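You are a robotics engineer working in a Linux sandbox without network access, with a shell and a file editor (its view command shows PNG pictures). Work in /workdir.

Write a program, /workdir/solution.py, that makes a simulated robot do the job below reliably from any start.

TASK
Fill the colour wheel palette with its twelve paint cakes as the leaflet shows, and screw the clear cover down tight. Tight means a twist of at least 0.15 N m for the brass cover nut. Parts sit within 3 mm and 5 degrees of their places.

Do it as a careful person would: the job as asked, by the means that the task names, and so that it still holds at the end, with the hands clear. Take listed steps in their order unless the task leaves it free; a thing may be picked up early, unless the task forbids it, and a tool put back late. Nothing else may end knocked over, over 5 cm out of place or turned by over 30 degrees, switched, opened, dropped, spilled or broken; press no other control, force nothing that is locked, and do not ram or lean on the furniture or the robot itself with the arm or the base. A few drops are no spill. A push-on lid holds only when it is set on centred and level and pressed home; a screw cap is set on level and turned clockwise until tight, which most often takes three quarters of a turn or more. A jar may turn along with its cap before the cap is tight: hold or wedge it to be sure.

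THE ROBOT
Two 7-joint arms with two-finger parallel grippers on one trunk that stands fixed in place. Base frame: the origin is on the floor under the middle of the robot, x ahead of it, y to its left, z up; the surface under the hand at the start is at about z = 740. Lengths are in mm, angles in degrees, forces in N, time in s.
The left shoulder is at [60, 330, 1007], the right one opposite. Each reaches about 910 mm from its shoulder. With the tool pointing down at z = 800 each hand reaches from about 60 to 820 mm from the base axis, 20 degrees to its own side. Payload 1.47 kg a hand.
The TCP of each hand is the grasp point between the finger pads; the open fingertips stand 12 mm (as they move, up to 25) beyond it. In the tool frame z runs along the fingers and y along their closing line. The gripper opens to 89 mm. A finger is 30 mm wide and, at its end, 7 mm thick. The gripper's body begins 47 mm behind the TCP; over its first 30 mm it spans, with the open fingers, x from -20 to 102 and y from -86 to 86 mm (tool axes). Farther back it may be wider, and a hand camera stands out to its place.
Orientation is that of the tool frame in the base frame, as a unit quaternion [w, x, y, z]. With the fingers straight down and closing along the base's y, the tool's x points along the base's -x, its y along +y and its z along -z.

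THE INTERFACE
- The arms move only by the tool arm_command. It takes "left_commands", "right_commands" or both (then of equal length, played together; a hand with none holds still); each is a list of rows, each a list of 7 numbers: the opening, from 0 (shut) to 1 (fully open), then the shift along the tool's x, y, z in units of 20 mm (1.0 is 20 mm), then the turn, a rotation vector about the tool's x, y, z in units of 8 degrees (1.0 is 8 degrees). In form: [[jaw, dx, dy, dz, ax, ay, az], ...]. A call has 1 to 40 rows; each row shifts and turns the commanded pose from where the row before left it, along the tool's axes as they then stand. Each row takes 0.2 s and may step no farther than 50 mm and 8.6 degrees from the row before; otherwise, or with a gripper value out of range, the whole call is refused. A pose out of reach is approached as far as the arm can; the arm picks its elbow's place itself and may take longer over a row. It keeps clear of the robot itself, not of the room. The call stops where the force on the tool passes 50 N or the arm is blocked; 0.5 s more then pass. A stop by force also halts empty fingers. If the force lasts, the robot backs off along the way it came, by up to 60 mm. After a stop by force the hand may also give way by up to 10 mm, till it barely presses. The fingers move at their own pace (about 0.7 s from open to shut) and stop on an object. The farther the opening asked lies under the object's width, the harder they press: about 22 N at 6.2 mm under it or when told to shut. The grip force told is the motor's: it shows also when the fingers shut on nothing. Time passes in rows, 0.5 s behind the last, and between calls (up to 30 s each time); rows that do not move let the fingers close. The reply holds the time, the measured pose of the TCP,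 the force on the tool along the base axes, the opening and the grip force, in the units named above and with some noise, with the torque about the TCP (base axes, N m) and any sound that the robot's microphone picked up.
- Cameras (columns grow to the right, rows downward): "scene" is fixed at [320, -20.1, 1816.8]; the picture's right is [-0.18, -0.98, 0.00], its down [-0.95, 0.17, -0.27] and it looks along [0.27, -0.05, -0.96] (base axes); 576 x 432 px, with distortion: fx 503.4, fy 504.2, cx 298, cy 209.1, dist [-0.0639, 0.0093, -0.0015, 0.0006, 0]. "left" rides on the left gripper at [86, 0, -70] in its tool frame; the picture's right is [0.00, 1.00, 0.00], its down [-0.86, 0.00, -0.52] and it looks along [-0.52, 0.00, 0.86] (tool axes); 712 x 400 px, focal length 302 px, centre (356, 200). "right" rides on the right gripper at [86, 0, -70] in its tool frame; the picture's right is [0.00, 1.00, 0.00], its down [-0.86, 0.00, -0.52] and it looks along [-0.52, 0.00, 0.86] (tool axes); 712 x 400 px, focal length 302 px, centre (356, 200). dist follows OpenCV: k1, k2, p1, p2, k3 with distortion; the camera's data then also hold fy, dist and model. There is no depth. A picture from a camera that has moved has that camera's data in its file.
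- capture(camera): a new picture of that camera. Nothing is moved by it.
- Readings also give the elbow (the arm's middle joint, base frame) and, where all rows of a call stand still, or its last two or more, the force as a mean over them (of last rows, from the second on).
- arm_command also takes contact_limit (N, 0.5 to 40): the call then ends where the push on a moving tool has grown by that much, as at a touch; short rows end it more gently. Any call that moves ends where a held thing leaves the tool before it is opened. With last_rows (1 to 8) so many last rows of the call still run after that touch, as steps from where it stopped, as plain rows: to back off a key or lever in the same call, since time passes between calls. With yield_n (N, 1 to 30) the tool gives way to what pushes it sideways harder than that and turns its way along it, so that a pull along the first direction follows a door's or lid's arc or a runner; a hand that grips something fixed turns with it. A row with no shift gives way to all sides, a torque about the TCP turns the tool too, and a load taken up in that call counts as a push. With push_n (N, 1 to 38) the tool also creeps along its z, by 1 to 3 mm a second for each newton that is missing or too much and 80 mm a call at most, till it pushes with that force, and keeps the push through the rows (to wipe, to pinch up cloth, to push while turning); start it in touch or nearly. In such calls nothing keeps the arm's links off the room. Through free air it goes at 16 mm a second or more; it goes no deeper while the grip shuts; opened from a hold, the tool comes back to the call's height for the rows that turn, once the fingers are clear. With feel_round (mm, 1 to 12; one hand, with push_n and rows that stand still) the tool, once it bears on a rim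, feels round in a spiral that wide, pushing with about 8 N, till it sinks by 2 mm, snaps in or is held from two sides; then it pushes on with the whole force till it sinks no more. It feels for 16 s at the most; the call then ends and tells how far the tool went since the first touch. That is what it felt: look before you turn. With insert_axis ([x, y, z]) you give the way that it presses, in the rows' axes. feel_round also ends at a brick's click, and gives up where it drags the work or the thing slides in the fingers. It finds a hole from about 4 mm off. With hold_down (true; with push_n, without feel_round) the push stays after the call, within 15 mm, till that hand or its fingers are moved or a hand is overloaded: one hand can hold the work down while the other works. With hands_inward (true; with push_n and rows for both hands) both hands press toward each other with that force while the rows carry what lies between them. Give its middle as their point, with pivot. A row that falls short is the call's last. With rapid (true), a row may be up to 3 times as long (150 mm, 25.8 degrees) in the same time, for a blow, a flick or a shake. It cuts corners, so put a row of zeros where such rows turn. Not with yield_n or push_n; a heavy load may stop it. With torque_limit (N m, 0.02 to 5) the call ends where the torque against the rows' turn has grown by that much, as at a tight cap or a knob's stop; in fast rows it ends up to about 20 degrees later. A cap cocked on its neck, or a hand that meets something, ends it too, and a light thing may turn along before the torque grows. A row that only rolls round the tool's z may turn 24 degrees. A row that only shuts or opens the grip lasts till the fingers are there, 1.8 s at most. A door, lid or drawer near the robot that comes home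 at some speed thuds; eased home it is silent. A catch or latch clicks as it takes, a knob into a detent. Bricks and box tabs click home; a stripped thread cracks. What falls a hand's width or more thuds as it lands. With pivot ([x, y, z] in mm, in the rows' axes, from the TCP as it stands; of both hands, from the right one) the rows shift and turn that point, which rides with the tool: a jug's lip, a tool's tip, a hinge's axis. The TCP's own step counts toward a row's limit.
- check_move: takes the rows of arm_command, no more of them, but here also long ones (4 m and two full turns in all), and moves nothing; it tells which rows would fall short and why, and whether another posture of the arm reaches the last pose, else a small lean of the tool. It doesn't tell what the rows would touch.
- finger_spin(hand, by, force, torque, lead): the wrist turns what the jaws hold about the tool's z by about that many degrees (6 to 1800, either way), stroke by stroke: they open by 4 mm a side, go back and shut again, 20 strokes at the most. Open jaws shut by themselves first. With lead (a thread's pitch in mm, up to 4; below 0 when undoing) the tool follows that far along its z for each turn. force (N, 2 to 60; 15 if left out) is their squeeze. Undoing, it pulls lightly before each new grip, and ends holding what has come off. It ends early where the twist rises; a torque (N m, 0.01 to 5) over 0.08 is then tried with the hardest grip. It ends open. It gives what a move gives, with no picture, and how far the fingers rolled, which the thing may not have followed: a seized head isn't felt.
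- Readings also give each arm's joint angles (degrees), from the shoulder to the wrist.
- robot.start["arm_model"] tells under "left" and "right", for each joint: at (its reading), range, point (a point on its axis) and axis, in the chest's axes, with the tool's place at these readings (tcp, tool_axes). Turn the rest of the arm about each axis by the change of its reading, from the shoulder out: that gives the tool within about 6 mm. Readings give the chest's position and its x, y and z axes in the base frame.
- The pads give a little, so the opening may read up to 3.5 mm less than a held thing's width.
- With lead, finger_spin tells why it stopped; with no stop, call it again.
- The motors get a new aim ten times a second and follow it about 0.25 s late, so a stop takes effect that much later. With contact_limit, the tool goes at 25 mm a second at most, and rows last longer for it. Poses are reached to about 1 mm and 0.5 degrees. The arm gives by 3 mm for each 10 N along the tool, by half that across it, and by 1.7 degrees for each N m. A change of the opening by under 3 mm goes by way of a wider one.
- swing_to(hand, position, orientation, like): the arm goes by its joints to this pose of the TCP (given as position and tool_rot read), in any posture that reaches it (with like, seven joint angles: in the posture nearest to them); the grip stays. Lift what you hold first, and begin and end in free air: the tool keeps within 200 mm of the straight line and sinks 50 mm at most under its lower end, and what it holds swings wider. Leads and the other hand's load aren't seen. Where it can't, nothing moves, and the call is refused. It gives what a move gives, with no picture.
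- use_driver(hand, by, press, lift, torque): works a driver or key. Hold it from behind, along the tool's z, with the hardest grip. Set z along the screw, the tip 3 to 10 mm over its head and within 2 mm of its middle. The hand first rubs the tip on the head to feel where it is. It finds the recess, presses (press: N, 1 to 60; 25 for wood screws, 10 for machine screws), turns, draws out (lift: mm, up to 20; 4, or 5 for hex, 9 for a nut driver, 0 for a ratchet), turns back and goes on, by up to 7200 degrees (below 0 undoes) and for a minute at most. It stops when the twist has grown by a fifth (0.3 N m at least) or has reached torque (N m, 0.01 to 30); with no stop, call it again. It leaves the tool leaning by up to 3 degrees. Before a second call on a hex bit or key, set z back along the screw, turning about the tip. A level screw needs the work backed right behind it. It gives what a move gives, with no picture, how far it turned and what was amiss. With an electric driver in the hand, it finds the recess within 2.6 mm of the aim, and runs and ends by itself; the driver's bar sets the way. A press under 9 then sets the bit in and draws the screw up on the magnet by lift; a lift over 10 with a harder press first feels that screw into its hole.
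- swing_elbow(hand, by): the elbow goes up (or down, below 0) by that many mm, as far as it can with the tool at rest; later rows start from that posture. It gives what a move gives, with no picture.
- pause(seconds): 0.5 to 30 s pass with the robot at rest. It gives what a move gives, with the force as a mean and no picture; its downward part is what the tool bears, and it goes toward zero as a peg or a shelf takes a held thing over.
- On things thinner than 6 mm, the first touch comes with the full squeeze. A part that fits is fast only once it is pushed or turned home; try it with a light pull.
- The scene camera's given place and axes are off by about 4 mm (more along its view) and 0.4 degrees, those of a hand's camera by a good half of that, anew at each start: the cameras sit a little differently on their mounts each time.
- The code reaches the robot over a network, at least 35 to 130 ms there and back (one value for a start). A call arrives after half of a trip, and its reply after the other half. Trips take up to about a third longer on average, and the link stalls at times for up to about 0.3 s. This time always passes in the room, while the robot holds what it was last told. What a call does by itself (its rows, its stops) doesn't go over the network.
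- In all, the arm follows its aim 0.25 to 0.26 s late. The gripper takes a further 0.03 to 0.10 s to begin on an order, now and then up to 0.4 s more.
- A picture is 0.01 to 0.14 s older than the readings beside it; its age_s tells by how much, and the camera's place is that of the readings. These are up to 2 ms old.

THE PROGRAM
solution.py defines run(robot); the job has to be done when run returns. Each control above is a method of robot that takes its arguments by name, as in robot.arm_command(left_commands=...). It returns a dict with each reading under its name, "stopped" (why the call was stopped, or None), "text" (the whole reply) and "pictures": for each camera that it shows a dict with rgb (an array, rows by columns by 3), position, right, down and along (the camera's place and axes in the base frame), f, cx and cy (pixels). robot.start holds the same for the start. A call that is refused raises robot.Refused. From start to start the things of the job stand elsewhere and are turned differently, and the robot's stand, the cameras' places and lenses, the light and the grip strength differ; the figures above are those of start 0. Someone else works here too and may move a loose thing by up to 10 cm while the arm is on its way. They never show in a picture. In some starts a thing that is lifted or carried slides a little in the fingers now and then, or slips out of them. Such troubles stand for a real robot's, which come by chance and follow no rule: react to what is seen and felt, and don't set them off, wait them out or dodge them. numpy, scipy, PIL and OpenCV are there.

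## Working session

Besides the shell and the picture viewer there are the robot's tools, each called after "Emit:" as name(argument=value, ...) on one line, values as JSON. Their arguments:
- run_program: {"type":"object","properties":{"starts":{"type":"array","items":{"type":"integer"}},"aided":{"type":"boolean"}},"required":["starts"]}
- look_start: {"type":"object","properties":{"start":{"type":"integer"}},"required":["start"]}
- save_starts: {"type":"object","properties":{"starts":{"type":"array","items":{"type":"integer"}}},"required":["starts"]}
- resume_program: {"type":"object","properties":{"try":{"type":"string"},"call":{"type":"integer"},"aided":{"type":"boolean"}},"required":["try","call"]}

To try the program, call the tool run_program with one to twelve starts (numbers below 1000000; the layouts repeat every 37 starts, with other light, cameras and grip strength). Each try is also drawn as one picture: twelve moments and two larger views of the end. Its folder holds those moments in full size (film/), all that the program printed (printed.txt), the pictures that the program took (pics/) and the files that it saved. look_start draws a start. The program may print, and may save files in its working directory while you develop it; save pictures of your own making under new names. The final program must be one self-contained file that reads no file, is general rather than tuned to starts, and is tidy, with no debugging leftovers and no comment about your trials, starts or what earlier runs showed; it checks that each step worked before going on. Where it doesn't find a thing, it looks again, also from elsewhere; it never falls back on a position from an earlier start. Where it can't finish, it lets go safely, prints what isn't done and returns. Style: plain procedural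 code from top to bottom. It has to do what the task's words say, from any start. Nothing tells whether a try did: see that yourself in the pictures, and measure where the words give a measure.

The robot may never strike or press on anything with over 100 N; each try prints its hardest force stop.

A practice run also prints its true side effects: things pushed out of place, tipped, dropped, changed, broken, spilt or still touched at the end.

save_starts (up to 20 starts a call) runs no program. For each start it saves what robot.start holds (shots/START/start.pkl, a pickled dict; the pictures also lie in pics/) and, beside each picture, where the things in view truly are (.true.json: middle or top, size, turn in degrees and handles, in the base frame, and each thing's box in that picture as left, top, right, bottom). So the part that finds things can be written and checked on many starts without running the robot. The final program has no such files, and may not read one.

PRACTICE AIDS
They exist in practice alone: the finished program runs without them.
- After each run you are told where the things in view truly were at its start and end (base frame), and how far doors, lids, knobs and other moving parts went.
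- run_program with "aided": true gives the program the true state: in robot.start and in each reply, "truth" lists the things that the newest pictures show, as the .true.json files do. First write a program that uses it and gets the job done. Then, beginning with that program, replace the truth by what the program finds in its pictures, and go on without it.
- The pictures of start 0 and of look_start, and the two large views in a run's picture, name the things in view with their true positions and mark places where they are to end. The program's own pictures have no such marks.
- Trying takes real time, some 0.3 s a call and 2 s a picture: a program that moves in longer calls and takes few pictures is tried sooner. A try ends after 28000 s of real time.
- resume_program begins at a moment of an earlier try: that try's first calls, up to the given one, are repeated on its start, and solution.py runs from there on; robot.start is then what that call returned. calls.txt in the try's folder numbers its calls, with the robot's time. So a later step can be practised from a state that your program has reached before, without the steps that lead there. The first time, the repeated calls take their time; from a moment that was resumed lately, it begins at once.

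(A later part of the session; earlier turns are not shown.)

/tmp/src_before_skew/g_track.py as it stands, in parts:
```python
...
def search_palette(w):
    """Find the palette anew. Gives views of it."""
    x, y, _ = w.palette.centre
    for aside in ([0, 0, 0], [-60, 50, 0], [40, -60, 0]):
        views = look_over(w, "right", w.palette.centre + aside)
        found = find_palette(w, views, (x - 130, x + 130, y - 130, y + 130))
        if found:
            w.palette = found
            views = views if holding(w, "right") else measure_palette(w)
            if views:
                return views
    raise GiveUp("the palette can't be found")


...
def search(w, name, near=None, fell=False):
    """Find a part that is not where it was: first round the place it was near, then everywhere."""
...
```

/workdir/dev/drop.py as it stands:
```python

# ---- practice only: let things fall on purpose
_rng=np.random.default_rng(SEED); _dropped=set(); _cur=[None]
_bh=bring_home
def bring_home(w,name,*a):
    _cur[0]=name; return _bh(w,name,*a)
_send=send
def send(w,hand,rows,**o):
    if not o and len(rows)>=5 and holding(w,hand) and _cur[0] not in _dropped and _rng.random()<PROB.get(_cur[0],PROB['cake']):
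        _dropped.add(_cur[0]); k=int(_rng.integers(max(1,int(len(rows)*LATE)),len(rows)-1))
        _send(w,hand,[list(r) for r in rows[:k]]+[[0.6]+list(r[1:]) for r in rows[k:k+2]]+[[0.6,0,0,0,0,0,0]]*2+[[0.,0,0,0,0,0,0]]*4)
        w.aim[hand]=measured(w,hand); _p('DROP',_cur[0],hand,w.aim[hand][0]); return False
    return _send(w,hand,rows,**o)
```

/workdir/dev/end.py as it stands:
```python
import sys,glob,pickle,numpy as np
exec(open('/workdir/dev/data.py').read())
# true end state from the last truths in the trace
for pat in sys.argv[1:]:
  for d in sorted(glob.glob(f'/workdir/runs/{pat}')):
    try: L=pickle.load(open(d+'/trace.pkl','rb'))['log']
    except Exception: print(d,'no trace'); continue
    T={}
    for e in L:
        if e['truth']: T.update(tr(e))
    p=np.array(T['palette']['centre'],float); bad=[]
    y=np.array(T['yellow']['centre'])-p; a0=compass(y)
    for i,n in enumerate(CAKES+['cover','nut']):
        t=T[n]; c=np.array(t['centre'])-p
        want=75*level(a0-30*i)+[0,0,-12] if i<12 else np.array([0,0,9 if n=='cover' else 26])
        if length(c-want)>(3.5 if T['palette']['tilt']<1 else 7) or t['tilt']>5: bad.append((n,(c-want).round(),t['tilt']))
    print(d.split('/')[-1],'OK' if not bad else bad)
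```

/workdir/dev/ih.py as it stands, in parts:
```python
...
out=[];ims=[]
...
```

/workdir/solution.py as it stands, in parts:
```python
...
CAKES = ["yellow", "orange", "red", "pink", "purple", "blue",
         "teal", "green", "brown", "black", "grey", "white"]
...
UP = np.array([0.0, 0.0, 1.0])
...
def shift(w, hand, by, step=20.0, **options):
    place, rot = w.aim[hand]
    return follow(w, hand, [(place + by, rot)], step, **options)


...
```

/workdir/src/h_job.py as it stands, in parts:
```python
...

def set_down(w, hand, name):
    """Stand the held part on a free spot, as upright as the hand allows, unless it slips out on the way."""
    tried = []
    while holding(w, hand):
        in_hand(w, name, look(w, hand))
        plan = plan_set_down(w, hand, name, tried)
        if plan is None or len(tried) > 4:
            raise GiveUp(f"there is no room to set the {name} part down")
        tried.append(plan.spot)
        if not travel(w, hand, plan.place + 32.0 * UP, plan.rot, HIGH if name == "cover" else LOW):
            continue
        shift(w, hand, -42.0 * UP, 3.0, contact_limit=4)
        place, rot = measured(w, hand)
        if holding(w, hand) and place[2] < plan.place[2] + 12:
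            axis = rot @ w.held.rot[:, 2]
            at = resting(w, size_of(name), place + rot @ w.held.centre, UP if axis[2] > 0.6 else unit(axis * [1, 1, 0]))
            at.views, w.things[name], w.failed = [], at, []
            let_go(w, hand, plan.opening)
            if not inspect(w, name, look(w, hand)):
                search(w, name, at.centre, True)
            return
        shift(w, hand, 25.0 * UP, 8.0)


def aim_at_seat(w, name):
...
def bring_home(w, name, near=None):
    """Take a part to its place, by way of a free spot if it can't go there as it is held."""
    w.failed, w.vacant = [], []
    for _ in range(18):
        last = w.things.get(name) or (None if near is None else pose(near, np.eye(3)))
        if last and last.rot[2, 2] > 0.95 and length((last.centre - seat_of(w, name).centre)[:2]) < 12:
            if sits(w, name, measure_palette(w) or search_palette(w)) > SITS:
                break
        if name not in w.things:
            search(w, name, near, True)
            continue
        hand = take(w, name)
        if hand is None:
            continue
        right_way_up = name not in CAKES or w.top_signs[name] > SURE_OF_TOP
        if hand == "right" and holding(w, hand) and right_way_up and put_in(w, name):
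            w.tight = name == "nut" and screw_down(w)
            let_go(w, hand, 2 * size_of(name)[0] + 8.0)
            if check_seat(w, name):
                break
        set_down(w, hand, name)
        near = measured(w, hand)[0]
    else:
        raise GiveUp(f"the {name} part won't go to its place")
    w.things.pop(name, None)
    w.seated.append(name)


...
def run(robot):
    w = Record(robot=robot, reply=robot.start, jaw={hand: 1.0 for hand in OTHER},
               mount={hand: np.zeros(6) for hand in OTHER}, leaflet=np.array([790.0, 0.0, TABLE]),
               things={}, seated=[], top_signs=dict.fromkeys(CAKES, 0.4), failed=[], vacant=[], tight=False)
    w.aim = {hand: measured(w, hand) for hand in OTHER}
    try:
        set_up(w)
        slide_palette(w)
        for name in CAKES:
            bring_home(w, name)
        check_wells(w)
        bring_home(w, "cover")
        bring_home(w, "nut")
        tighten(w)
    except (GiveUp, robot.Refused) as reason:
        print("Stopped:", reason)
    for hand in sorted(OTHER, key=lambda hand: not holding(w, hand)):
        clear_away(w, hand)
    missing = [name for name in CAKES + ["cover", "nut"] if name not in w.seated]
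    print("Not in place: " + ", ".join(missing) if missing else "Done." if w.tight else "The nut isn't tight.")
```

View /tmp/ups.png

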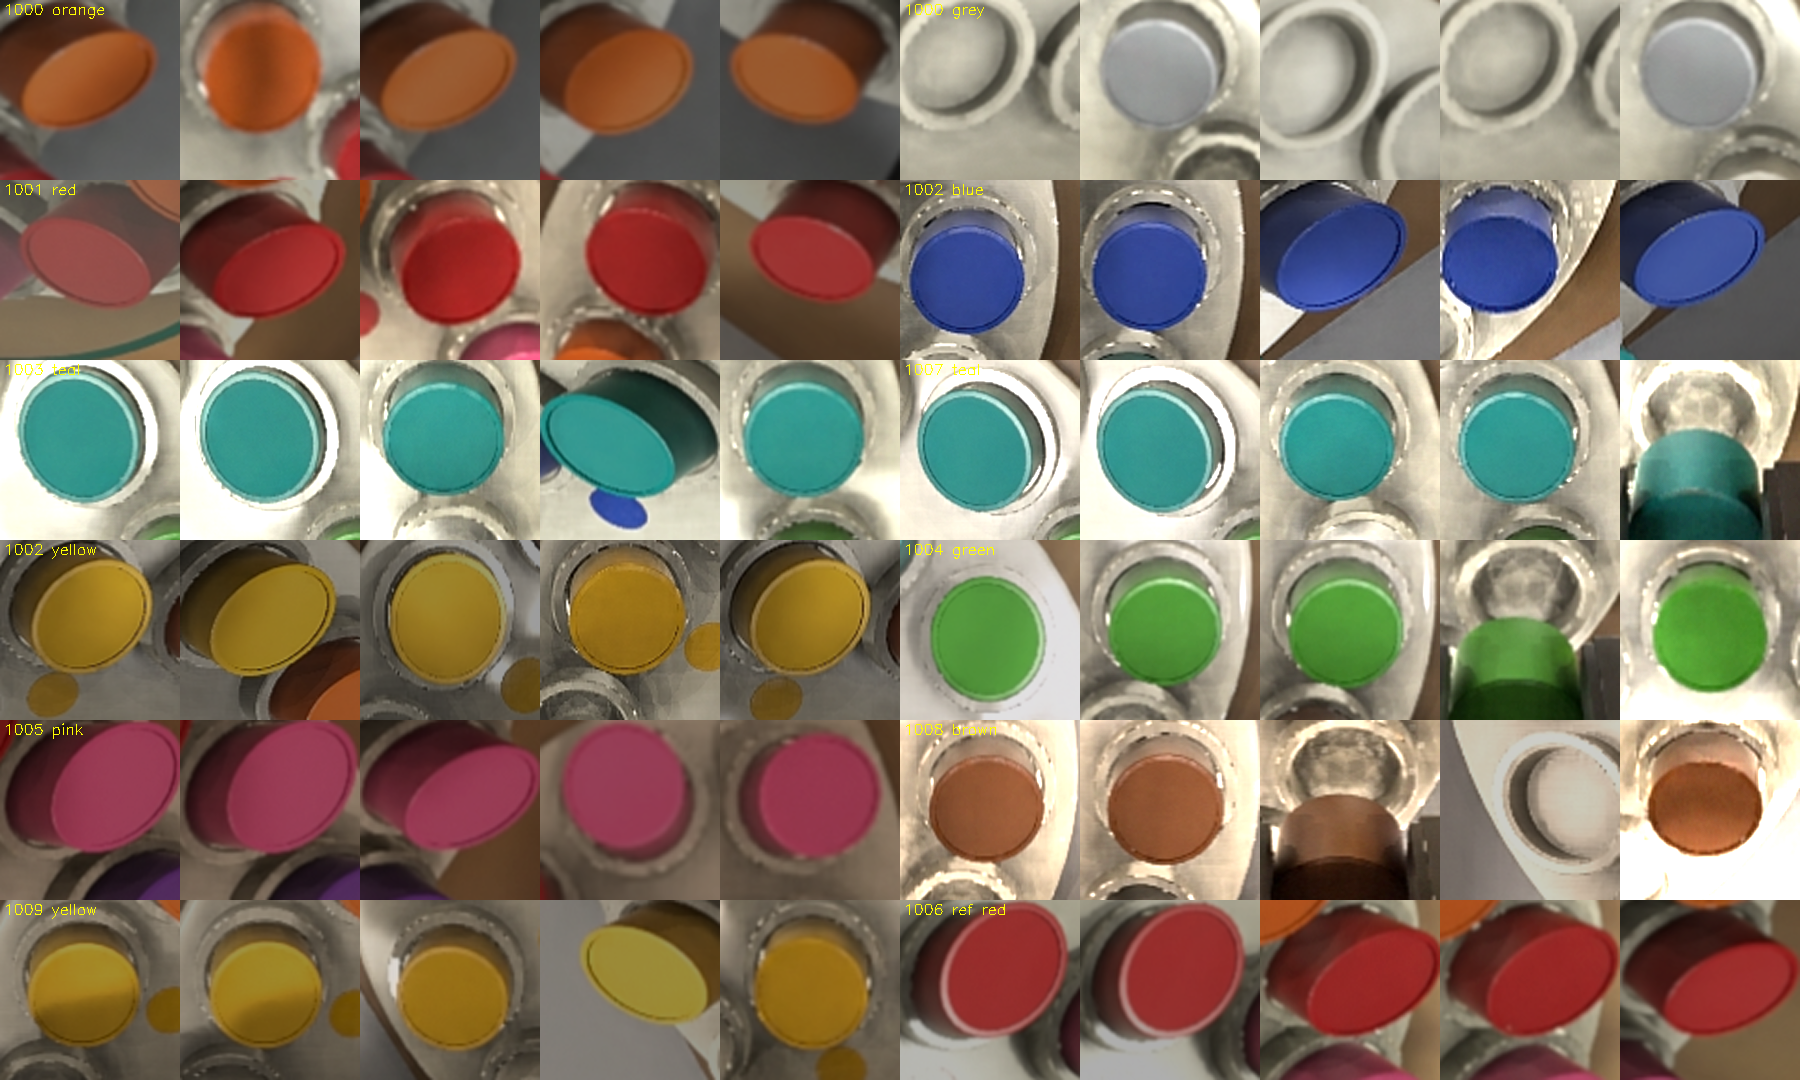

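```bash
cd /workdir && cp solution.py /tmp/solution_036.py && cp -r src /tmp/src_036 && python - <<'E'
import re
def sub(f,a,b):
    s=open(f).read(); assert s.count(a)==1,(f,a); open(f,'w').write(s.replace(a,b))
sub('src/g_track.py','''    """Find the palette anew. Gives views of it."""
''','''    """Find the palette anew. Gives views of it."""
    print("Looking for the palette.")
''')
sub('src/g_track.py','''    w.things.pop(name, None)
    if fell and name in CAKES:''','''    print(f"Looking for the {name} part.")
    w.things.pop(name, None)
    if fell and name in CAKES:''')
sub('src/h_job.py','''    """Stand the held part on a free spot, as upright as the hand allows, unless it slips out on the way."""''',
'''    """Stand the held part on a free spot, as upright as the hand allows. False if it has slipped out."""''')
sub('src/h_job.py','''                search(w, name, at.centre, True)
            return
        shift(w, hand, 25.0 * UP, 8.0)
''','''                search(w, name, at.centre, True)
            return True
        shift(w, hand, 25.0 * UP, 8.0)
    return False
''')
sub('src/h_job.py','''                break
        set_down(w, hand, name)
''','''                break
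            print(f"The {name} part doesn't sit in its place.")
        elif not set_down(w, hand, name):
            print(f"The {name} part has slipped out of the fingers.")
''')
sub('src/h_job.py','except (GiveUp, robot.Refused) as reason:','except (GiveUp, ValueError, robot.Refused) as reason:')
E
./build.sh; (echo "SEED,LATE,PROB=None,0.45,{'cake':0.3,'cover':0.4,'nut':0.4}"; cat dev/drop.py) >> solution.py; python -m py_compile solution.py && rm -rf __pycache__; cat dev/sum.py | head -30
```

```text
import sys,glob,re,os
# condensed view of traces: only the unusual
for pat in sys.argv[1:]:
  for d in sorted(glob.glob(f'/workdir/runs/{pat}')):
    try: L=open(d+'/trace.txt').read().split('\n')
    except Exception: print(d,'no trace'); continue
    print('##',d.split('/')[-1],open(d+'/printed.txt').read().replace('\n',' | ')[-200:],'feel',sum('feel_round' in l for l in L),'setdown',sum('plan_set_down' in l for l in L))
    cur='';held=None;num=lambda s:[float(x) for x in re.findall(r'-?\d+\.?\d*',s)]
    for l in L:
        t=re.sub(r' +',' ',l).strip().replace('stopped in row','row')
        if '=====' in t: cur=t.split()[-1]; continue
        show=any(k in t for k in ('False','None','FAILED','search','!!','Error','Traceback','File ')) and not re.search(r'cost\d+ False|plan_slide None|set_down None',t)
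        if '! ' in t and 'feel_round' not in t and not('finger_spin' in t and (t.endswith('720.0') or 'twist' in t)): show=True
        if 'feel_round' in t and 'it sank' not in t: show=True
        if 'plan_slide [' in t: show=True
        m=re.search(r'cost(\d+)',t)
        if m and int(m.group(1))>65: show=True
        if ' take ' in t and 'held' in t: held=num(t.split('held')[1])
        if 'in_hand' in t and held:
            h=num(t.split('->')[1]); 
            if abs(h[0]-held[0])+abs(h[2]-held[2])>1.6 or abs(h[3]-held[3])>3: show=True; t+=' was %s'%held
            held=h[:4]
        if 'inspect' in t and 'true' in t and 'True' in t:
            a=num(t.split('True')[1].split('true')[0]); b=num(t.split('true')[1])
            if max(abs(a[k]-b[k]) for k in range(3))>2 or abs(a[3]-b[3])>7 or a[5]<.48: show=True
        if ' sits ' in t:
            if 'true' in t and num(t.split('true')[1])[3]>5 or float(t.split(' sits ')[1].split()[2])<.5: show=True
        if 'put_in False' in t and max(map(abs,num(t.split('False')[1])[:2]))>15: show=False
        if re.match(r'[a-z]+ \[',t) and 'true' in t:
            a=num(t.split('true')[0]); b=num(t.split('true')[1])
```

Emit:
run_program(starts=[33,71,75,80,84,89,95,103], aided=true)

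```text
start 33: the program ran to its end; ended at 1631 s after 894 calls; force stops 0; side effects: none; picture: runs/037_start33/film.png
truly, at the start (base frame, mm): colour wheel palette middle [570.0, 35.0, 780.0], turned -90.0 degrees; yellow paint cake middle [420.0, -79.0, 750.0], turned -149.0 degrees; orange paint cake middle [560.0, 445.0, 750.0], turned -36.0 degrees; red paint cake middle [639.0, -106.0, 759.0], turned 129.0 degrees; pink paint cake middle [705.0, 158.0, 759.0], turned -88.0 degrees; purple paint cake middle [335.0, 283.0, 750.0], turned -16.0 degrees; blue paint cake middle [758.0, 121.0, 759.0], turned -46.0 degrees; teal paint cake middle [372.0, 78.0, 750.0], turned 179.0 degrees; green paint cake middle [347.0, 354.0, 750.0], turned -82.0 degrees; brown paint cake middle [453.0, 193.0, 759.0], turned 168.0 degrees; black paint cake middle [736.0, 288.0, 759.0], turned -30.0 degrees; grey paint cake middle [626.0, 432.0, 750.0], turned 3.0 degrees; white paint cake middle [719.0, 57.0, 759.0], turned -43.0 degrees; clear palette cover middle [582.0, -260.0, 758.0], turned 102.0 degrees; brass cover nut middle [509.0, 202.0, 756.0], turned 169.0 degrees; paint project board middle [610.0, 35.0, 744.0], turned -90.0 degrees
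truly, at the end (base frame, mm): colour wheel palette middle [571.0, 34.0, 780.0], turned -90.0 degrees; yellow paint cake middle [645.0, 34.0, 768.0], turned -157.0 degrees; orange paint cake middle [635.0, -4.0, 768.0], turned 1.0 degrees; red paint cake middle [608.0, -31.0, 768.0], turned 149.0 degrees; pink paint cake middle [570.0, -40.0, 768.0], turned 168.0 degrees; purple paint cake middle [533.0, -30.0, 768.0], turned -74.0 degrees; blue paint cake middle [506.0, -3.0, 768.0], turned -103.0 degrees; teal paint cake middle [496.0, 34.0, 768.0], turned -135.0 degrees; green paint cake middle [506.0, 72.0, 768.0], turned -128.0 degrees; brown paint cake middle [533.0, 99.0, 768.0], turned 173.0 degrees; black paint cake middle [571.0, 109.0, 768.0], turned -60.0 degrees; grey paint cake middle [608.0, 99.0, 768.0], turned -53.0 degrees; white paint cake middle [635.0, 71.0, 768.0], turned 42.0 degrees; clear palette cover middle [570.0, 34.0, 789.0], turned 132.0 degrees; brass cover nut middle [571.0, 34.0, 806.0], turned 126.0 degrees
The yellow part has slipped out of the fingers.
Looking for the yellow part.
The orange part has slipped out of the fingers.
Looking for the orange part.
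The pink part has slipped out of the fingers.
Looking for the pink part.
The purple part has slipped out of the fingers.
Looking for the purple part.
The teal part has slipped out of the fingers.
Looking for the teal part.
The green part has slipped out of the fingers.
Looking for the green part.
The white part has slipped out of the fingers.
Looking for the white part.
The nut part has slipped out of the fingers.
Looking for the nut part.
Done.
calls 894 pics 145 cpu 236 elbow (396.4, 1) wall 694

start 71: the program ran to its end; ended at 1459 s after 764 calls; force stops 0; side effects: none; picture: runs/037_start71/film.png
truly, at the start (base frame, mm): colour wheel palette middle [620.0, -65.0, 780.0], turned -90.0 degrees; yellow paint cake middle [789.0, 236.0, 759.0], turned -163.0 degrees; orange paint cake middle [522.0, 61.0, 759.0], turned 93.0 degrees; red paint cake middle [744.0, 224.0, 759.0], turned -5.0 degrees; pink paint cake middle [703.0, 355.0, 750.0], turned 4.0 degrees; purple paint cake middle [418.0, 30.0, 750.0], turned -3.0 degrees; blue paint cake middle [715.0, 142.0, 759.0], turned 43.0 degrees; teal paint cake middle [721.0, 285.0, 754.0], turned -141.0 degrees; green paint cake middle [609.0, 330.0, 750.0], turned -137.0 degrees; brown paint cake middle [784.0, 139.0, 759.0], turned -122.0 degrees; black paint cake middle [453.0, 275.0, 750.0], turned 26.0 degrees; grey paint cake middle [726.0, 63.0, 759.0], turned 101.0 degrees; white paint cake middle [752.0, -162.0, 759.0], turned 38.0 degrees; clear palette cover middle [693.0, -377.0, 758.0], turned -111.0 degrees; brass cover nut middle [427.0, -204.0, 747.0], turned -109.0 degrees
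truly, at the end (base frame, mm): colour wheel palette middle [614.0, -73.0, 780.0], turned -90.0 degrees; yellow paint cake middle [688.0, -73.0, 768.0], turned 175.0 degrees; orange paint cake middle [679.0, -111.0, 768.0], turned 143.0 degrees; red paint cake middle [652.0, -138.0, 768.0], turned 2.0 degrees; pink paint cake middle [614.0, -148.0, 768.0], turned -9.0 degrees; purple paint cake middle [576.0, -138.0, 768.0], turned -63.0 degrees; blue paint cake middle [549.0, -111.0, 768.0], turned -30.0 degrees; teal paint cake middle [539.0, -73.0, 768.0], turned 34.0 degrees; green paint cake middle [549.0, -36.0, 768.0], turned -102.0 degrees; brown paint cake middle [576.0, -9.0, 768.0], turned -176.0 degrees; black paint cake middle [614.0, 1.0, 768.0], turned -13.0 degrees; grey paint cake middle [651.0, -9.0, 768.0], turned 53.0 degrees; white paint cake middle [679.0, -36.0, 768.0], turned -25.0 degrees; clear palette cover middle [614.0, -73.0, 789.0], turned -81.0 degrees; brass cover nut middle [614.0, -73.0, 806.0], turned -136.0 degrees
The orange part has slipped out of the fingers.
Looking for the orange part.
The red part has slipped out of the fingers.
Looking for the red part.
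The pink part has slipped out of the fingers.
Looking for the pink part.
The teal part has slipped out of the fingers.
Looking for the teal part.
The green part has slipped out of the fingers.
Looking for the green part.
The black part has slipped out of the fingers.
Looking for the black part.
The nut part has slipped out of the fingers.
Looking for the nut part.
Done.
calls 764 pics 117 cpu 213 elbow (384.2, 1) wall 593

start 75: the program ran to its end; ended at 1766 s after 968 calls; force stops 0; side effects: none; picture: runs/037_start75/film.png
truly, at the start (base frame, mm): colour wheel palette middle [386.0, -86.0, 776.0], turned -179.0 degrees; yellow paint cake middle [760.0, 203.0, 759.0], turned -164.0 degrees; orange paint cake middle [795.0, 140.0, 753.0], turned 91.0 degrees; red paint cake middle [662.0, 29.0, 759.0], turned -12.0 degrees; pink paint cake middle [739.0, -17.0, 759.0], turned 177.0 degrees; purple paint cake middle [598.0, 161.0, 759.0], turned 131.0 degrees; blue paint cake middle [600.0, 7.0, 759.0], turned 22.0 degrees; teal paint cake middle [598.0, 223.0, 759.0], turned -170.0 degrees; green paint cake middle [655.0, 106.0, 759.0], turned 178.0 degrees; brown paint cake middle [717.0, 273.0, 750.0], turned -34.0 degrees; black paint cake middle [358.0, 250.0, 750.0], turned 77.0 degrees; grey paint cake middle [427.0, 53.0, 753.0], turned 93.0 degrees; white paint cake middle [505.0, 142.0, 759.0], turned 19.0 degrees; clear palette cover middle [638.0, -383.0, 758.0], turned 77.0 degrees; brass cover nut middle [714.0, -95.0, 756.0], turned 126.0 degrees; paint project board middle [610.0, -115.0, 744.0], turned -90.0 degrees
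truly, at the end (base frame, mm): colour wheel palette middle [385.0, -88.0, 776.0], turned -178.0 degrees; yellow paint cake middle [388.0, -162.0, 764.0], turned 173.0 degrees; orange paint cake middle [350.0, -154.0, 762.0], turned -170.0 degrees; red paint cake middle [322.0, -127.0, 761.0], turned 14.0 degrees; pink paint cake middle [311.0, -90.0, 760.0], turned 164.0 degrees; purple paint cake middle [319.0, -53.0, 761.0], turned -18.0 degrees; blue paint cake middle [346.0, -24.0, 762.0], turned 42.0 degrees; teal paint cake middle [383.0, -12.0, 764.0], turned 165.0 degrees; green paint cake middle [420.0, -21.0, 766.0], turned 121.0 degrees; brown paint cake middle [449.0, -48.0, 768.0], turned -114.0 degrees; black paint cake middle [460.0, -85.0, 769.0], turned 143.0 degrees; grey paint cake middle [451.0, -123.0, 768.0], turned -96.0 degrees; white paint cake middle [425.0, -151.0, 767.0], turned 100.0 degrees; clear palette cover middle [384.0, -88.0, 786.0], turned 158.0 degrees; brass cover nut middle [384.0, -88.0, 802.0], turned 114.0 degrees
The orange part has slipped out of the fingers.
Looking for the orange part.
The red part has slipped out of the fingers.
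Looking for the red part.
The pink part has slipped out of the fingers.
Looking for the pink part.
The blue part has slipped out of the fingers.
Looking for the blue part.
The grey part has slipped out of the fingers.
Looking for the grey part.
The white part has slipped out of the fingers.
Looking for the white part.
The cover part has slipped out of the fingers.
Looking for the cover part.
Done.
calls 968 pics 152 cpu 286 elbow (421.4, 1) wall 542

start 80: the program ran to its end; ended at 1635 s after 878 calls; force stops 0; side effects: none; picture: runs/037_start80/film.png
truly, at the start (base frame, mm): colour wheel palette middle [611.0, -148.0, 780.0], turned -1.0 degrees; yellow paint cake middle [626.0, 2.0, 759.0], turned 102.0 degrees; orange paint cake middle [473.0, 51.0, 759.0], turned 47.0 degrees; red paint cake middle [406.0, -207.0, 750.0], turned 90.0 degrees; pink paint cake middle [440.0, -10.0, 754.0], turned 12.0 degrees; purple paint cake middle [450.0, 234.0, 750.0], turned 136.0 degrees; blue paint cake middle [315.0, -19.0, 750.0], turned -109.0 degrees; teal paint cake middle [667.0, 104.0, 759.0], turned 115.0 degrees; green paint cake middle [650.0, 246.0, 750.0], turned -78.0 degrees; brown paint cake middle [751.0, -73.0, 759.0], turned 83.0 degrees; black paint cake middle [504.0, 238.0, 750.0], turned 136.0 degrees; grey paint cake middle [377.0, -84.0, 750.0], turned 100.0 degrees; white paint cake middle [595.0, 257.0, 750.0], turned 66.0 degrees; clear palette cover middle [537.0, -453.0, 758.0], turned -79.0 degrees; brass cover nut middle [460.0, -179.0, 756.0], turned 41.0 degrees; paint project board middle [610.0, -165.0, 744.0], turned -90.0 degrees
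truly, at the end (base frame, mm): colour wheel palette middle [606.0, -165.0, 780.0], turned 2.0 degrees; yellow paint cake middle [604.0, -90.0, 768.0], turned 95.0 degrees; orange paint cake middle [642.0, -99.0, 768.0], turned 1.0 degrees; red paint cake middle [670.0, -126.0, 768.0], turned 33.0 degrees; pink paint cake middle [681.0, -163.0, 768.0], turned 173.0 degrees; purple paint cake middle [672.0, -200.0, 768.0], turned -157.0 degrees; blue paint cake middle [645.0, -229.0, 768.0], turned -115.0 degrees; teal paint cake middle [608.0, -240.0, 768.0], turned 84.0 degrees; green paint cake middle [570.0, -231.0, 768.0], turned -138.0 degrees; brown paint cake middle [542.0, -204.0, 768.0], turned 24.0 degrees; black paint cake middle [531.0, -167.0, 768.0], turned -167.0 degrees; grey paint cake middle [540.0, -129.0, 768.0], turned 173.0 degrees; white paint cake middle [567.0, -102.0, 768.0], turned 63.0 degrees; clear palette cover middle [606.0, -164.0, 789.0], turned -50.0 degrees; brass cover nut middle [606.0, -165.0, 806.0], turned 6.0 degrees; paint project board middle [610.0, -165.0, 744.0], turned -90.0 degrees
Looking for the yellow part.
The red part has slipped out of the fingers.
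Looking for the red part.
The pink part has slipped out of the fingers.
Looking for the pink part.
The purple part has slipped out of the fingers.
Looking for the purple part.
The green part has slipped out of the fingers.
Looking for the green part.
The grey part has slipped out of the fingers.
Looking for the grey part.
Done.
calls 878 pics 141 cpu 218 elbow (359.6, 1) wall 493

start 84: the program ran to its end; ended at 1486 s after 823 calls; force stops 0; side effects: none; picture: runs/037_start84/film.png
truly, at the start (base frame, mm): colour wheel palette middle [605.0, -42.0, 780.0], turned 85.0 degrees; yellow paint cake middle [490.0, 101.0, 755.0], turned 52.0 degrees; orange paint cake middle [663.0, 353.0, 750.0], turned 171.0 degrees; red paint cake middle [794.0, 11.0, 759.0], turned -131.0 degrees; pink paint cake middle [446.0, 236.0, 750.0], turned 51.0 degrees; purple paint cake middle [525.0, 161.0, 759.0], turned 27.0 degrees; blue paint cake middle [759.0, 256.0, 759.0], turned -132.0 degrees; teal paint cake middle [414.0, 290.0, 750.0], turned -34.0 degrees; green paint cake middle [613.0, 346.0, 750.0], turned -154.0 degrees; brown paint cake middle [631.0, 143.0, 759.0], turned 1.0 degrees; black paint cake middle [783.0, 191.0, 759.0], turned 18.0 degrees; grey paint cake middle [467.0, -160.0, 750.0], turned -12.0 degrees; white paint cake middle [587.0, 234.0, 759.0], turned -112.0 degrees; clear palette cover middle [655.0, -396.0, 758.0], turned 55.0 degrees; brass cover nut middle [397.0, -146.0, 747.0], turned -67.0 degrees; paint project board middle [660.0, -65.0, 744.0], turned -90.0 degrees
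truly, at the end (base frame, mm): colour wheel palette middle [605.0, -42.0, 780.0], turned 85.0 degrees; yellow paint cake middle [530.0, -36.0, 768.0], turned 88.0 degrees; orange paint cake middle [543.0, 0.0, 768.0], turned -172.0 degrees; red paint cake middle [573.0, 25.0, 768.0], turned -104.0 degrees; pink paint cake middle [611.0, 33.0, 768.0], turned 30.0 degrees; purple paint cake middle [648.0, 20.0, 768.0], turned -42.0 degrees; blue paint cake middle [673.0, -10.0, 768.0], turned -154.0 degrees; teal paint cake middle [680.0, -48.0, 768.0], turned 8.0 degrees; green paint cake middle [667.0, -85.0, 768.0], turned -131.0 degrees; brown paint cake middle [637.0, -110.0, 768.0], turned -5.0 degrees; black paint cake middle [599.0, -117.0, 768.0], turned 30.0 degrees; grey paint cake middle [562.0, -104.0, 768.0], turned -36.0 degrees; white paint cake middle [537.0, -75.0, 768.0], turned -36.0 degrees; clear palette cover middle [605.0, -42.0, 789.0], turned 85.0 degrees; brass cover nut middle [605.0, -42.0, 806.0], turned -103.0 degrees
The yellow part has slipped out of the fingers.
Looking for the yellow part.
The orange part has slipped out of the fingers.
Looking for the orange part.
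The pink part has slipped out of the fingers.
Looking for the pink part.
The purple part has slipped out of the fingers.
Looking for the purple part.
The blue part has slipped out of the fingers.
Looking for the blue part.
The teal part has slipped out of the fingers.
Looking for the teal part.
The green part has slipped out of the fingers.
Looking for the green part.
The grey part has slipped out of the fingers.
Looking for the grey part.
The nut part has slipped out of the fingers.
Looking for the nut part.
Done.
calls 823 pics 133 cpu 190 elbow (455.0, 1) wall 594

start 89: the program ran to its end; ended at 1111 s after 585 calls; force stops 0; side effects: none; picture: runs/037_start89/film.png
truly, at the start (base frame, mm): colour wheel palette middle [541.0, -141.0, 780.0], turned 2.0 degrees; yellow paint cake middle [533.0, 99.0, 759.0], turned 162.0 degrees; orange paint cake middle [669.0, 118.0, 759.0], turned 171.0 degrees; red paint cake middle [304.0, -97.0, 750.0], turned -135.0 degrees; pink paint cake middle [685.0, 226.0, 750.0], turned 175.0 degrees; purple paint cake middle [407.0, 28.0, 750.0], turned -73.0 degrees; blue paint cake middle [488.0, 187.0, 754.0], turned 141.0 degrees; teal paint cake middle [476.0, -297.0, 759.0], turned -82.0 degrees; green paint cake middle [565.0, 229.0, 750.0], turned 96.0 degrees; brown paint cake middle [755.0, -26.0, 759.0], turned 125.0 degrees; black paint cake middle [399.0, -38.0, 750.0], turned 178.0 degrees; grey paint cake middle [689.0, -144.0, 759.0], turned 9.0 degrees; white paint cake middle [645.0, 39.0, 759.0], turned -84.0 degrees; clear palette cover middle [600.0, -470.0, 758.0], turned -31.0 degrees; brass cover nut middle [390.0, -84.0, 747.0], turned 93.0 degrees; paint project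 board middle [610.0, -165.0, 744.0], turned -90.0 degrees
truly, at the end (base frame, mm): colour wheel palette middle [539.0, -143.0, 780.0], turned 2.0 degrees; yellow paint cake middle [536.0, -68.0, 768.0], turned 142.0 degrees; orange paint cake middle [574.0, -76.0, 768.0], turned 84.0 degrees; red paint cake middle [603.0, -102.0, 768.0], turned 146.0 degrees; pink paint cake middle [614.0, -139.0, 768.0], turned 58.0 degrees; purple paint cake middle [605.0, -177.0, 768.0], turned -53.0 degrees; blue paint cake middle [579.0, -206.0, 768.0], turned 99.0 degrees; teal paint cake middle [542.0, -217.0, 768.0], turned -72.0 degrees; green paint cake middle [504.0, -209.0, 768.0], turned 59.0 degrees; brown paint cake middle [476.0, -183.0, 768.0], turned 51.0 degrees; black paint cake middle [465.0, -146.0, 768.0], turned -141.0 degrees; grey paint cake middle [473.0, -108.0, 768.0], turned 59.0 degrees; white paint cake middle [499.0, -80.0, 768.0], turned -172.0 degrees; clear palette cover middle [539.0, -144.0, 789.0], turned 4.0 degrees; brass cover nut middle [539.0, -143.0, 806.0], turned 43.0 degrees; paint project board middle [610.0, -165.0, 744.0], turned -90.0 degrees
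The orange part has slipped out of the fingers.
The pink part has slipped out of the fingers.
Looking for the pink part.
The green part has slipped out of the fingers.
Looking for the green part.
The white part has slipped out of the fingers.
Looking for the white part.
Done.
calls 585 pics 97 cpu 114 elbow (361.9, 1) wall 493

start 95: the program ran to its end; ended at 1774 s after 946 calls; force stops 0; side effects: none; picture: runs/037_start95/film.png
truly, at the start (base frame, mm): colour wheel palette middle [570.0, -115.0, 780.0], turned -90.0 degrees; yellow paint cake middle [669.0, 170.0, 759.0], turned 51.0 degrees; orange paint cake middle [496.0, 311.0, 750.0], turned 27.0 degrees; red paint cake middle [747.0, 218.0, 759.0], turned -34.0 degrees; pink paint cake middle [283.0, 135.0, 750.0], turned 125.0 degrees; purple paint cake middle [740.0, -9.0, 759.0], turned -103.0 degrees; blue paint cake middle [482.0, 208.0, 759.0], turned -105.0 degrees; teal paint cake middle [711.0, -137.0, 759.0], turned -71.0 degrees; green paint cake middle [824.0, 195.0, 750.0], turned 134.0 degrees; brown paint cake middle [661.0, 284.0, 750.0], turned -145.0 degrees; black paint cake middle [745.0, -83.0, 759.0], turned 109.0 degrees; grey paint cake middle [564.0, 15.0, 759.0], turned 31.0 degrees; white paint cake middle [725.0, 54.0, 759.0], turned -7.0 degrees; clear palette cover middle [647.0, -371.0, 758.0], turned 103.0 degrees; brass cover nut middle [411.0, -185.0, 747.0], turned 9.0 degrees; paint project board middle [610.0, -115.0, 744.0], turned -90.0 degrees
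truly, at the end (base frame, mm): colour wheel palette middle [570.0, -116.0, 780.0], turned -90.0 degrees; yellow paint cake middle [645.0, -116.0, 768.0], turned 17.0 degrees; orange paint cake middle [635.0, -153.0, 768.0], turned -129.0 degrees; red paint cake middle [607.0, -180.0, 768.0], turned -40.0 degrees; pink paint cake middle [570.0, -190.0, 768.0], turned 91.0 degrees; purple paint cake middle [532.0, -180.0, 768.0], turned -164.0 degrees; blue paint cake middle [505.0, -153.0, 768.0], turned -180.0 degrees; teal paint cake middle [495.0, -115.0, 768.0], turned 98.0 degrees; green paint cake middle [505.0, -78.0, 768.0], turned -83.0 degrees; brown paint cake middle [533.0, -51.0, 768.0], turned -145.0 degrees; black paint cake middle [571.0, -41.0, 768.0], turned 81.0 degrees; grey paint cake middle [608.0, -51.0, 768.0], turned -39.0 degrees; white paint cake middle [635.0, -78.0, 768.0], turned -163.0 degrees; clear palette cover middle [570.0, -116.0, 789.0], turned 149.0 degrees; brass cover nut middle [570.0, -116.0, 806.0], turned -22.0 degrees
The orange part has slipped out of the fingers.
Looking for the orange part.
The pink part has slipped out of the fingers.
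Looking for the pink part.
The purple part has slipped out of the fingers.
Looking for the purple part.
The teal part has slipped out of the fingers.
Looking for the teal part.
The green part has slipped out of the fingers.
Looking for the green part.
The brown part has slipped out of the fingers.
Looking for the brown part.
The white part has slipped out of the fingers.
Looking for the white part.
The cover part has slipped out of the fingers.
Looking for the cover part.
The nut part has slipped out of the fingers.
Looking for the nut part.
Done.
calls 946 pics 159 cpu 271 elbow (387.0, 1) wall 542

start 103: the program ran to its end; ended at 1471 s after 748 calls; force stops 0; side effects: none; picture: runs/037_start103/film.png
truly, at the start (base frame, mm): colour wheel palette middle [396.0, -89.0, 777.0], turned -104.0 degrees; yellow paint cake middle [567.0, 70.0, 759.0], turned -62.0 degrees; orange paint cake middle [645.0, 81.0, 759.0], turned 75.0 degrees; red paint cake middle [604.0, 186.0, 754.0], turned 83.0 degrees; pink paint cake middle [715.0, 82.0, 759.0], turned -95.0 degrees; purple paint cake middle [527.0, 120.0, 759.0], turned -15.0 degrees; blue paint cake middle [582.0, -128.0, 759.0], turned -44.0 degrees; teal paint cake middle [362.0, 121.0, 750.0], turned -131.0 degrees; green paint cake middle [760.0, 86.0, 759.0], turned 34.0 degrees; brown paint cake middle [748.0, -12.0, 759.0], turned 32.0 degrees; black paint cake middle [493.0, 265.0, 750.0], turned -8.0 degrees; grey paint cake middle [742.0, 154.0, 759.0], turned 98.0 degrees; white paint cake middle [732.0, -225.0, 759.0], turned -108.0 degrees; clear palette cover middle [610.0, -476.0, 758.0], turned 11.0 degrees; brass cover nut middle [361.0, -250.0, 747.0],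 turned -102.0 degrees; paint project board middle [610.0, -165.0, 744.0], turned -90.0 degrees
truly, at the end (base frame, mm): colour wheel palette middle [392.0, -91.0, 777.0], turned -104.0 degrees; yellow paint cake middle [465.0, -110.0, 769.0], turned -76.0 degrees; orange paint cake middle [446.0, -144.0, 768.0], turned 110.0 degrees; red paint cake middle [412.0, -164.0, 766.0], turned -68.0 degrees; pink paint cake middle [374.0, -164.0, 763.0], turned 36.0 degrees; purple paint cake middle [340.0, -145.0, 761.0], turned 42.0 degrees; blue paint cake middle [320.0, -112.0, 760.0], turned -11.0 degrees; teal paint cake middle [320.0, -73.0, 760.0], turned -91.0 degrees; green paint cake middle [339.0, -39.0, 761.0], turned 63.0 degrees; brown paint cake middle [372.0, -19.0, 763.0], turned -153.0 degrees; black paint cake middle [411.0, -18.0, 766.0], turned -75.0 degrees; grey paint cake middle [445.0, -38.0, 768.0], turned 24.0 degrees; white paint cake middle [464.0, -71.0, 769.0], turned 30.0 degrees; clear palette cover middle [392.0, -92.0, 786.0], turned 72.0 degrees; brass cover nut middle [390.0, -91.0, 802.0], turned -111.0 degrees; paint project board middle [610.0, -165.0, 744.0], turned -90.0 degrees
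Looking for the yellow part.
The red part has slipped out of the fingers.
Looking for the red part.
The blue part has slipped out of the fingers.
Looking for the blue part.
Looking for the blue part.
The black part has slipped out of the fingers.
Looking for the black part.
The grey part has slipped out of the fingers.
Looking for the grey part.
The white part has slipped out of the fingers.
Looking for the white part.
Done.
calls 748 pics 118 cpu 201 elbow (363.3, 1) wall 493
```

```bash
cd /workdir && python dev/end.py '037_*' && grep -c DROP runs/037_*/trace.txt && grep -h "feel_round" runs/037_start80/trace.txt | cut -c1-230 && grep -h -B3 -A3 "feel_round" runs/037_start80/trace.txt | cut -c1-170 | head -50
```

```text
037_start103 OK
037_start33 OK
037_start71 OK
037_start75 OK
037_start80 OK
037_start84 OK
037_start89 OK
037_start95 OK
runs/037_start103/trace.txt:5
runs/037_start33/trace.txt:8
runs/037_start71/trace.txt:7
runs/037_start75/trace.txt:7
runs/037_start80/trace.txt:5
runs/037_start84/trace.txt:9
runs/037_start89/trace.txt:4
runs/037_start95/trace.txt:9
 156.3 c88   ! arm_command {'push_n': 5, 'feel_round': 3} [612.4 -72.6 794. ] 25.6  stopped in row 3 (right hand): it sank and bears again, or is held from two sides; the commanded pose is now t
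 188.3 c113   ! arm_command {'push_n': 5, 'feel_round': 3} [649.7 -84.6 792.4] 25.5  stopped in row 3 (right hand): it sank and bears again, or is held from two sides; the commanded pose is now t
 301.3 c178   ! arm_command {'push_n': 5, 'feel_round': 3} [ 673.5 -115.5  793. ] 25.9  stopped in row 3 (right hand): it sank and bears again, or is held from two sides; the commanded pose is now t
 611.1 c361   ! arm_command {'push_n': 5, 'feel_round': 3} [ 670.2 -193.3  792.3] 26.1  stopped in row 3 (right hand): it sank and bears again, or is held from two sides; the commanded pose is now t
 852.0 c517   ! arm_command {'push_n': 5, 'feel_round': 3} [ 535.5 -183.9  793. ] 26.1  stopped in row 3 (right hand): it sank and bears again, or is held from two sides; the commanded pose is now t
 930.9 c568   ! arm_command {'push_n': 5, 'feel_round': 3} [ 531.7 -154.4  793.8] 25.4  stopped in row 3 (right hand): it sank and bears again, or is held from two sides; the commanded pose is now t
1324.7 c795   ! arm_command {'push_n': 5, 'feel_round': 3} [ 565.7 -101.6  793.1] 26.0  
1405.3 c840   ! arm_command {'push_n': 5, 'feel_round': 3} [ 604.3 -164.6  810. ] 34.0  stopped in row 3 (right hand): it sank and bears again, or is held from two sides; the commanded pose is now t
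1437.2 c864   ! arm_command {'push_n': 5, 'feel_round': 3} [ 606.7 -164.8  834.4] 27.9  stopped in row 3 (right hand): it sank and bears again, or is held from two sides; the commanded pose is now t
 151.0 c83   in_hand #17 -> [ 0.  0. 26.] lean -0.4 sup 0.33 true [ 0.  -0.4 25.4] t0 
 151.0 c83   palette_stands #17 True [ 611.2 -147.8  757.4] yaw 88.6 sup 0.58 
 154.6 c87   touch [613.4 -72.3 799.9] [-0.5 -0.3  0.1]
 156.3 c88   ! arm_command {'push_n': 5, 'feel_round': 3} [612.4 -72.6 794. ] 25.6  stopped in row 3 (right hand): it sank and bears again, or is held from two sides; the
 159.3 c88  put_in True [-0.5  0.   0. ] 
 163.9 c93   palette_stands #18 True [ 611.1 -148.   757.4] yaw 88.7 sup 0.57 
 163.9 c93   sits yellow n1 0.67 off [0.5 0.9 2.6] tilt 15.3 sup 0.61 true [613. -73. 768.] t0 
--
 179.3 c104   in_hand #20 -> [-0.7 -0.  24.2] lean -0.7 sup 0.34 true [-0.3 -0.  23.9] t0 
 179.3 c104   palette_stands #20 True [ 611.2 -147.7  757.4] yaw 88.6 sup 0.55 
 186.6 c112   touch [650.9 -83.7 797.6] [-1.1  0.3  0.6]
 188.3 c113   ! arm_command {'push_n': 5, 'feel_round': 3} [649.7 -84.6 792.4] 25.5  stopped in row 3 (right hand): it sank and bears again, or is held from two sides; th
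 195.8 c113  put_in True [-1.2 -0.4  0.1] 
 200.4 c118   palette_stands #21 True [ 610.9 -148.2  757.4] yaw 88.7 sup 0.57 
 200.4 c118   sits orange n1 0.64 off [1.  0.8 2.7] tilt 14.4 sup 0.31 true [650. -84. 768.] t0 
--
 293.1 c170   in_hand #31 -> [ 0.3 -0.  24.7] lean -0.7 sup 0.32 true [ 0.4  0.2 24.6] t1 
 293.1 c170   palette_stands #31 True [ 610.7 -148.3  757.4] yaw 88.7 sup 0.53 
 299.6 c177   touch [ 676.6 -111.6  797.9] [ 0.2  0.6 -0.4]
 301.3 c178   ! arm_command {'push_n': 5, 'feel_round': 3} [ 673.5 -115.5  793. ] 25.9  stopped in row 3 (right hand): it sank and bears again, or is held from two sides;
 309.4 c178  put_in True [-2.6 -3.1  0.1] 
 313.9 c183   palette_stands #32 True [ 608.8 -150.6  757.4] yaw 88.1 sup 0.58 
 313.9 c183   sits red n1 0.63 off [0.7 0.4 2.8] tilt 14.8 sup 0.30 true [ 675. -115.  768.] t0 
--
 601.5 c351   in_hand #60 -> [ 0.2  0.  24.2] lean 0.2 sup 0.37 true [ 0.5  0.5 24.1] t1 
 601.5 c351   palette_stands #60 True [ 608.  -150.7  757.2] yaw 88.2 sup 0.53 
 609.5 c360   touch [ 672.3 -190.6  797.2] [ 0.2 -0.5 -1. ]
 611.1 c361   ! arm_command {'push_n': 5, 'feel_round': 3} [ 670.2 -193.3  792.3] 26.1  stopped in row 3 (right hand): it sank and bears again, or is held from two sides;
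 617.9 c361  put_in True [-1.3 -2.7  0.2] 
 622.5 c366   palette_stands #61 True [ 607.  -152.4  757.2] yaw 87.3 sup 0.60 
 622.5 c366   sits purple n1 0.64 off [0.6 1.6 2.8] tilt 14.4 sup 0.64 true [ 671. -193.  768.] t0 
--
 842.0 c506   in_hand #84 -> [-1.1 -0.1 24.6] lean 15.4 sup 0.18 true [-0.7  0.2 24.6] t0 
 842.0 c506   palette_stands #84 True [ 607.8 -151.7  757.2] yaw 87.3 sup 0.62 
 850.6 c516   touch [ 537.3 -181.7  797.8] [-2.7 -0.9  1.7]
 852.0 c517   ! arm_command {'push_n': 5, 'feel_round': 3} [ 535.5 -183.9  793. ] 26.1  stopped in row 3 (right hand): it sank and bears again, or is held from two sides;
 860.4 c517  put_in True [-1.2 -1.3  1.4] 
 864.9 c522   palette_stands #85 True [ 606.8 -152.8  757.2] yaw 87.8 sup 0.66 
 864.9 c522   sits brown n1 0.64 off [1.3 0.9 2.9] tilt 15.1 sup 0.29 true [ 540. -188.  768.] t0 
--
 921.5 c558   in_hand #91 -> [-0.4  0.  25.6] lean -0.2 sup 0.27 true [-0.3  0.  25.8] t0 
 921.5 c558   palette_stands #91 True [ 606.9 -153.2  757.2] yaw 87.7 sup 0.54 
 929.3 c567   touch [ 532.4 -150.2  798.8] [-0.6  0.   0.4]
 930.9 c568   ! arm_command {'push_n': 5, 'feel_round': 3} [ 531.7 -154.4  793.8] 25.4  stopped in row 3 (right hand): it sank and bears again, or is held from two sides;
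 938.5 c568  put_in True [-0.  -4.6  0.5] 
 943.0 c573   palette_stands #92 True [ 606.6 -155.7  757.2] yaw 89.0 sup 0.55 
 943.0 c573   sits black n1 0.57 off [0.4 1.4 2.4] tilt 15.6 sup 0.35 true [ 532. -154.  768.] t0 
--
1315.3 c785   in_hand #128 -> [ 0.7  0.  25. ] lean -0.8 sup 0.26 true [ 1.4  0.6 24.3] t0 
1315.3 c785   palette_stands #128 True [ 606.6 -156.1  757.3] yaw 89.0 sup 0.53 
```

```bash
cd /workdir && grep -H "plan_slide \[" runs/0[23]*/trace.txt | sed 's/runs.//; s/.trace.txt.*plan_slide//' | awk '{split($1,a,"start"); k=a[2]%37; if(!(k in s)){s[k]=1; print k, $0}}'; python - <<'E'
import glob,re,numpy as np
rows=[]
for d in sorted(glob.glob('/workdir/runs/0[23]*')):
    try: L=open(d+'/trace.txt').read().split('\n')
    except: continue
    P=[[float(x) for x in re.findall(r'-?\d+\.?\d*',l.split('True')[1])[:2]] for l in L if ('measure_palette True' in l or ('palette_stands' in l and ' True ' in l))]
    if len(P)<20: continue
    P=np.array(P); sl=any('plan_slide [' in l for l in L)
    rows.append((np.linalg.norm(P[-1]-P[0]),np.linalg.norm(P[-1]-P[3]),sum('feel_round' in l for l in L),sl,d.split('/')[-1]))
print(len(rows)); 
for r in sorted(rows)[-14:]: print('%.0f %.0f'%r[:2],*r[2:])
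print(np.percentile([r[1] for r in rows],[50,75,90,97,100]), np.mean([r[2] for r in rows]))
E
```

```text
4 023_start4 [-28. -12.   0.] 
12 029_start12 [-12.  -6.   0.] 
20 029_start20 [-16.  -2.   0.] 
34
5 5 8 False 037_start103
6 7 9 False 029_start7
6 6 3 False 022_start35
7 7 8 False 021_start35
9 9 4 False 035_start38
10 7 7 False 037_start71
11 9 5 False 022_start5
11 9 8 False 029_start6
12 11 5 False 021_start34
15 1 3 True 029_start20
17 17 5 False 022_start3
18 18 9 False 037_start80
23 10 5 True 029_start12
30 1 1 True 023_start4
[ 2.77394399  6.74006708  9.6819366  16.65668926 17.98054504] 3.9411764705882355
```

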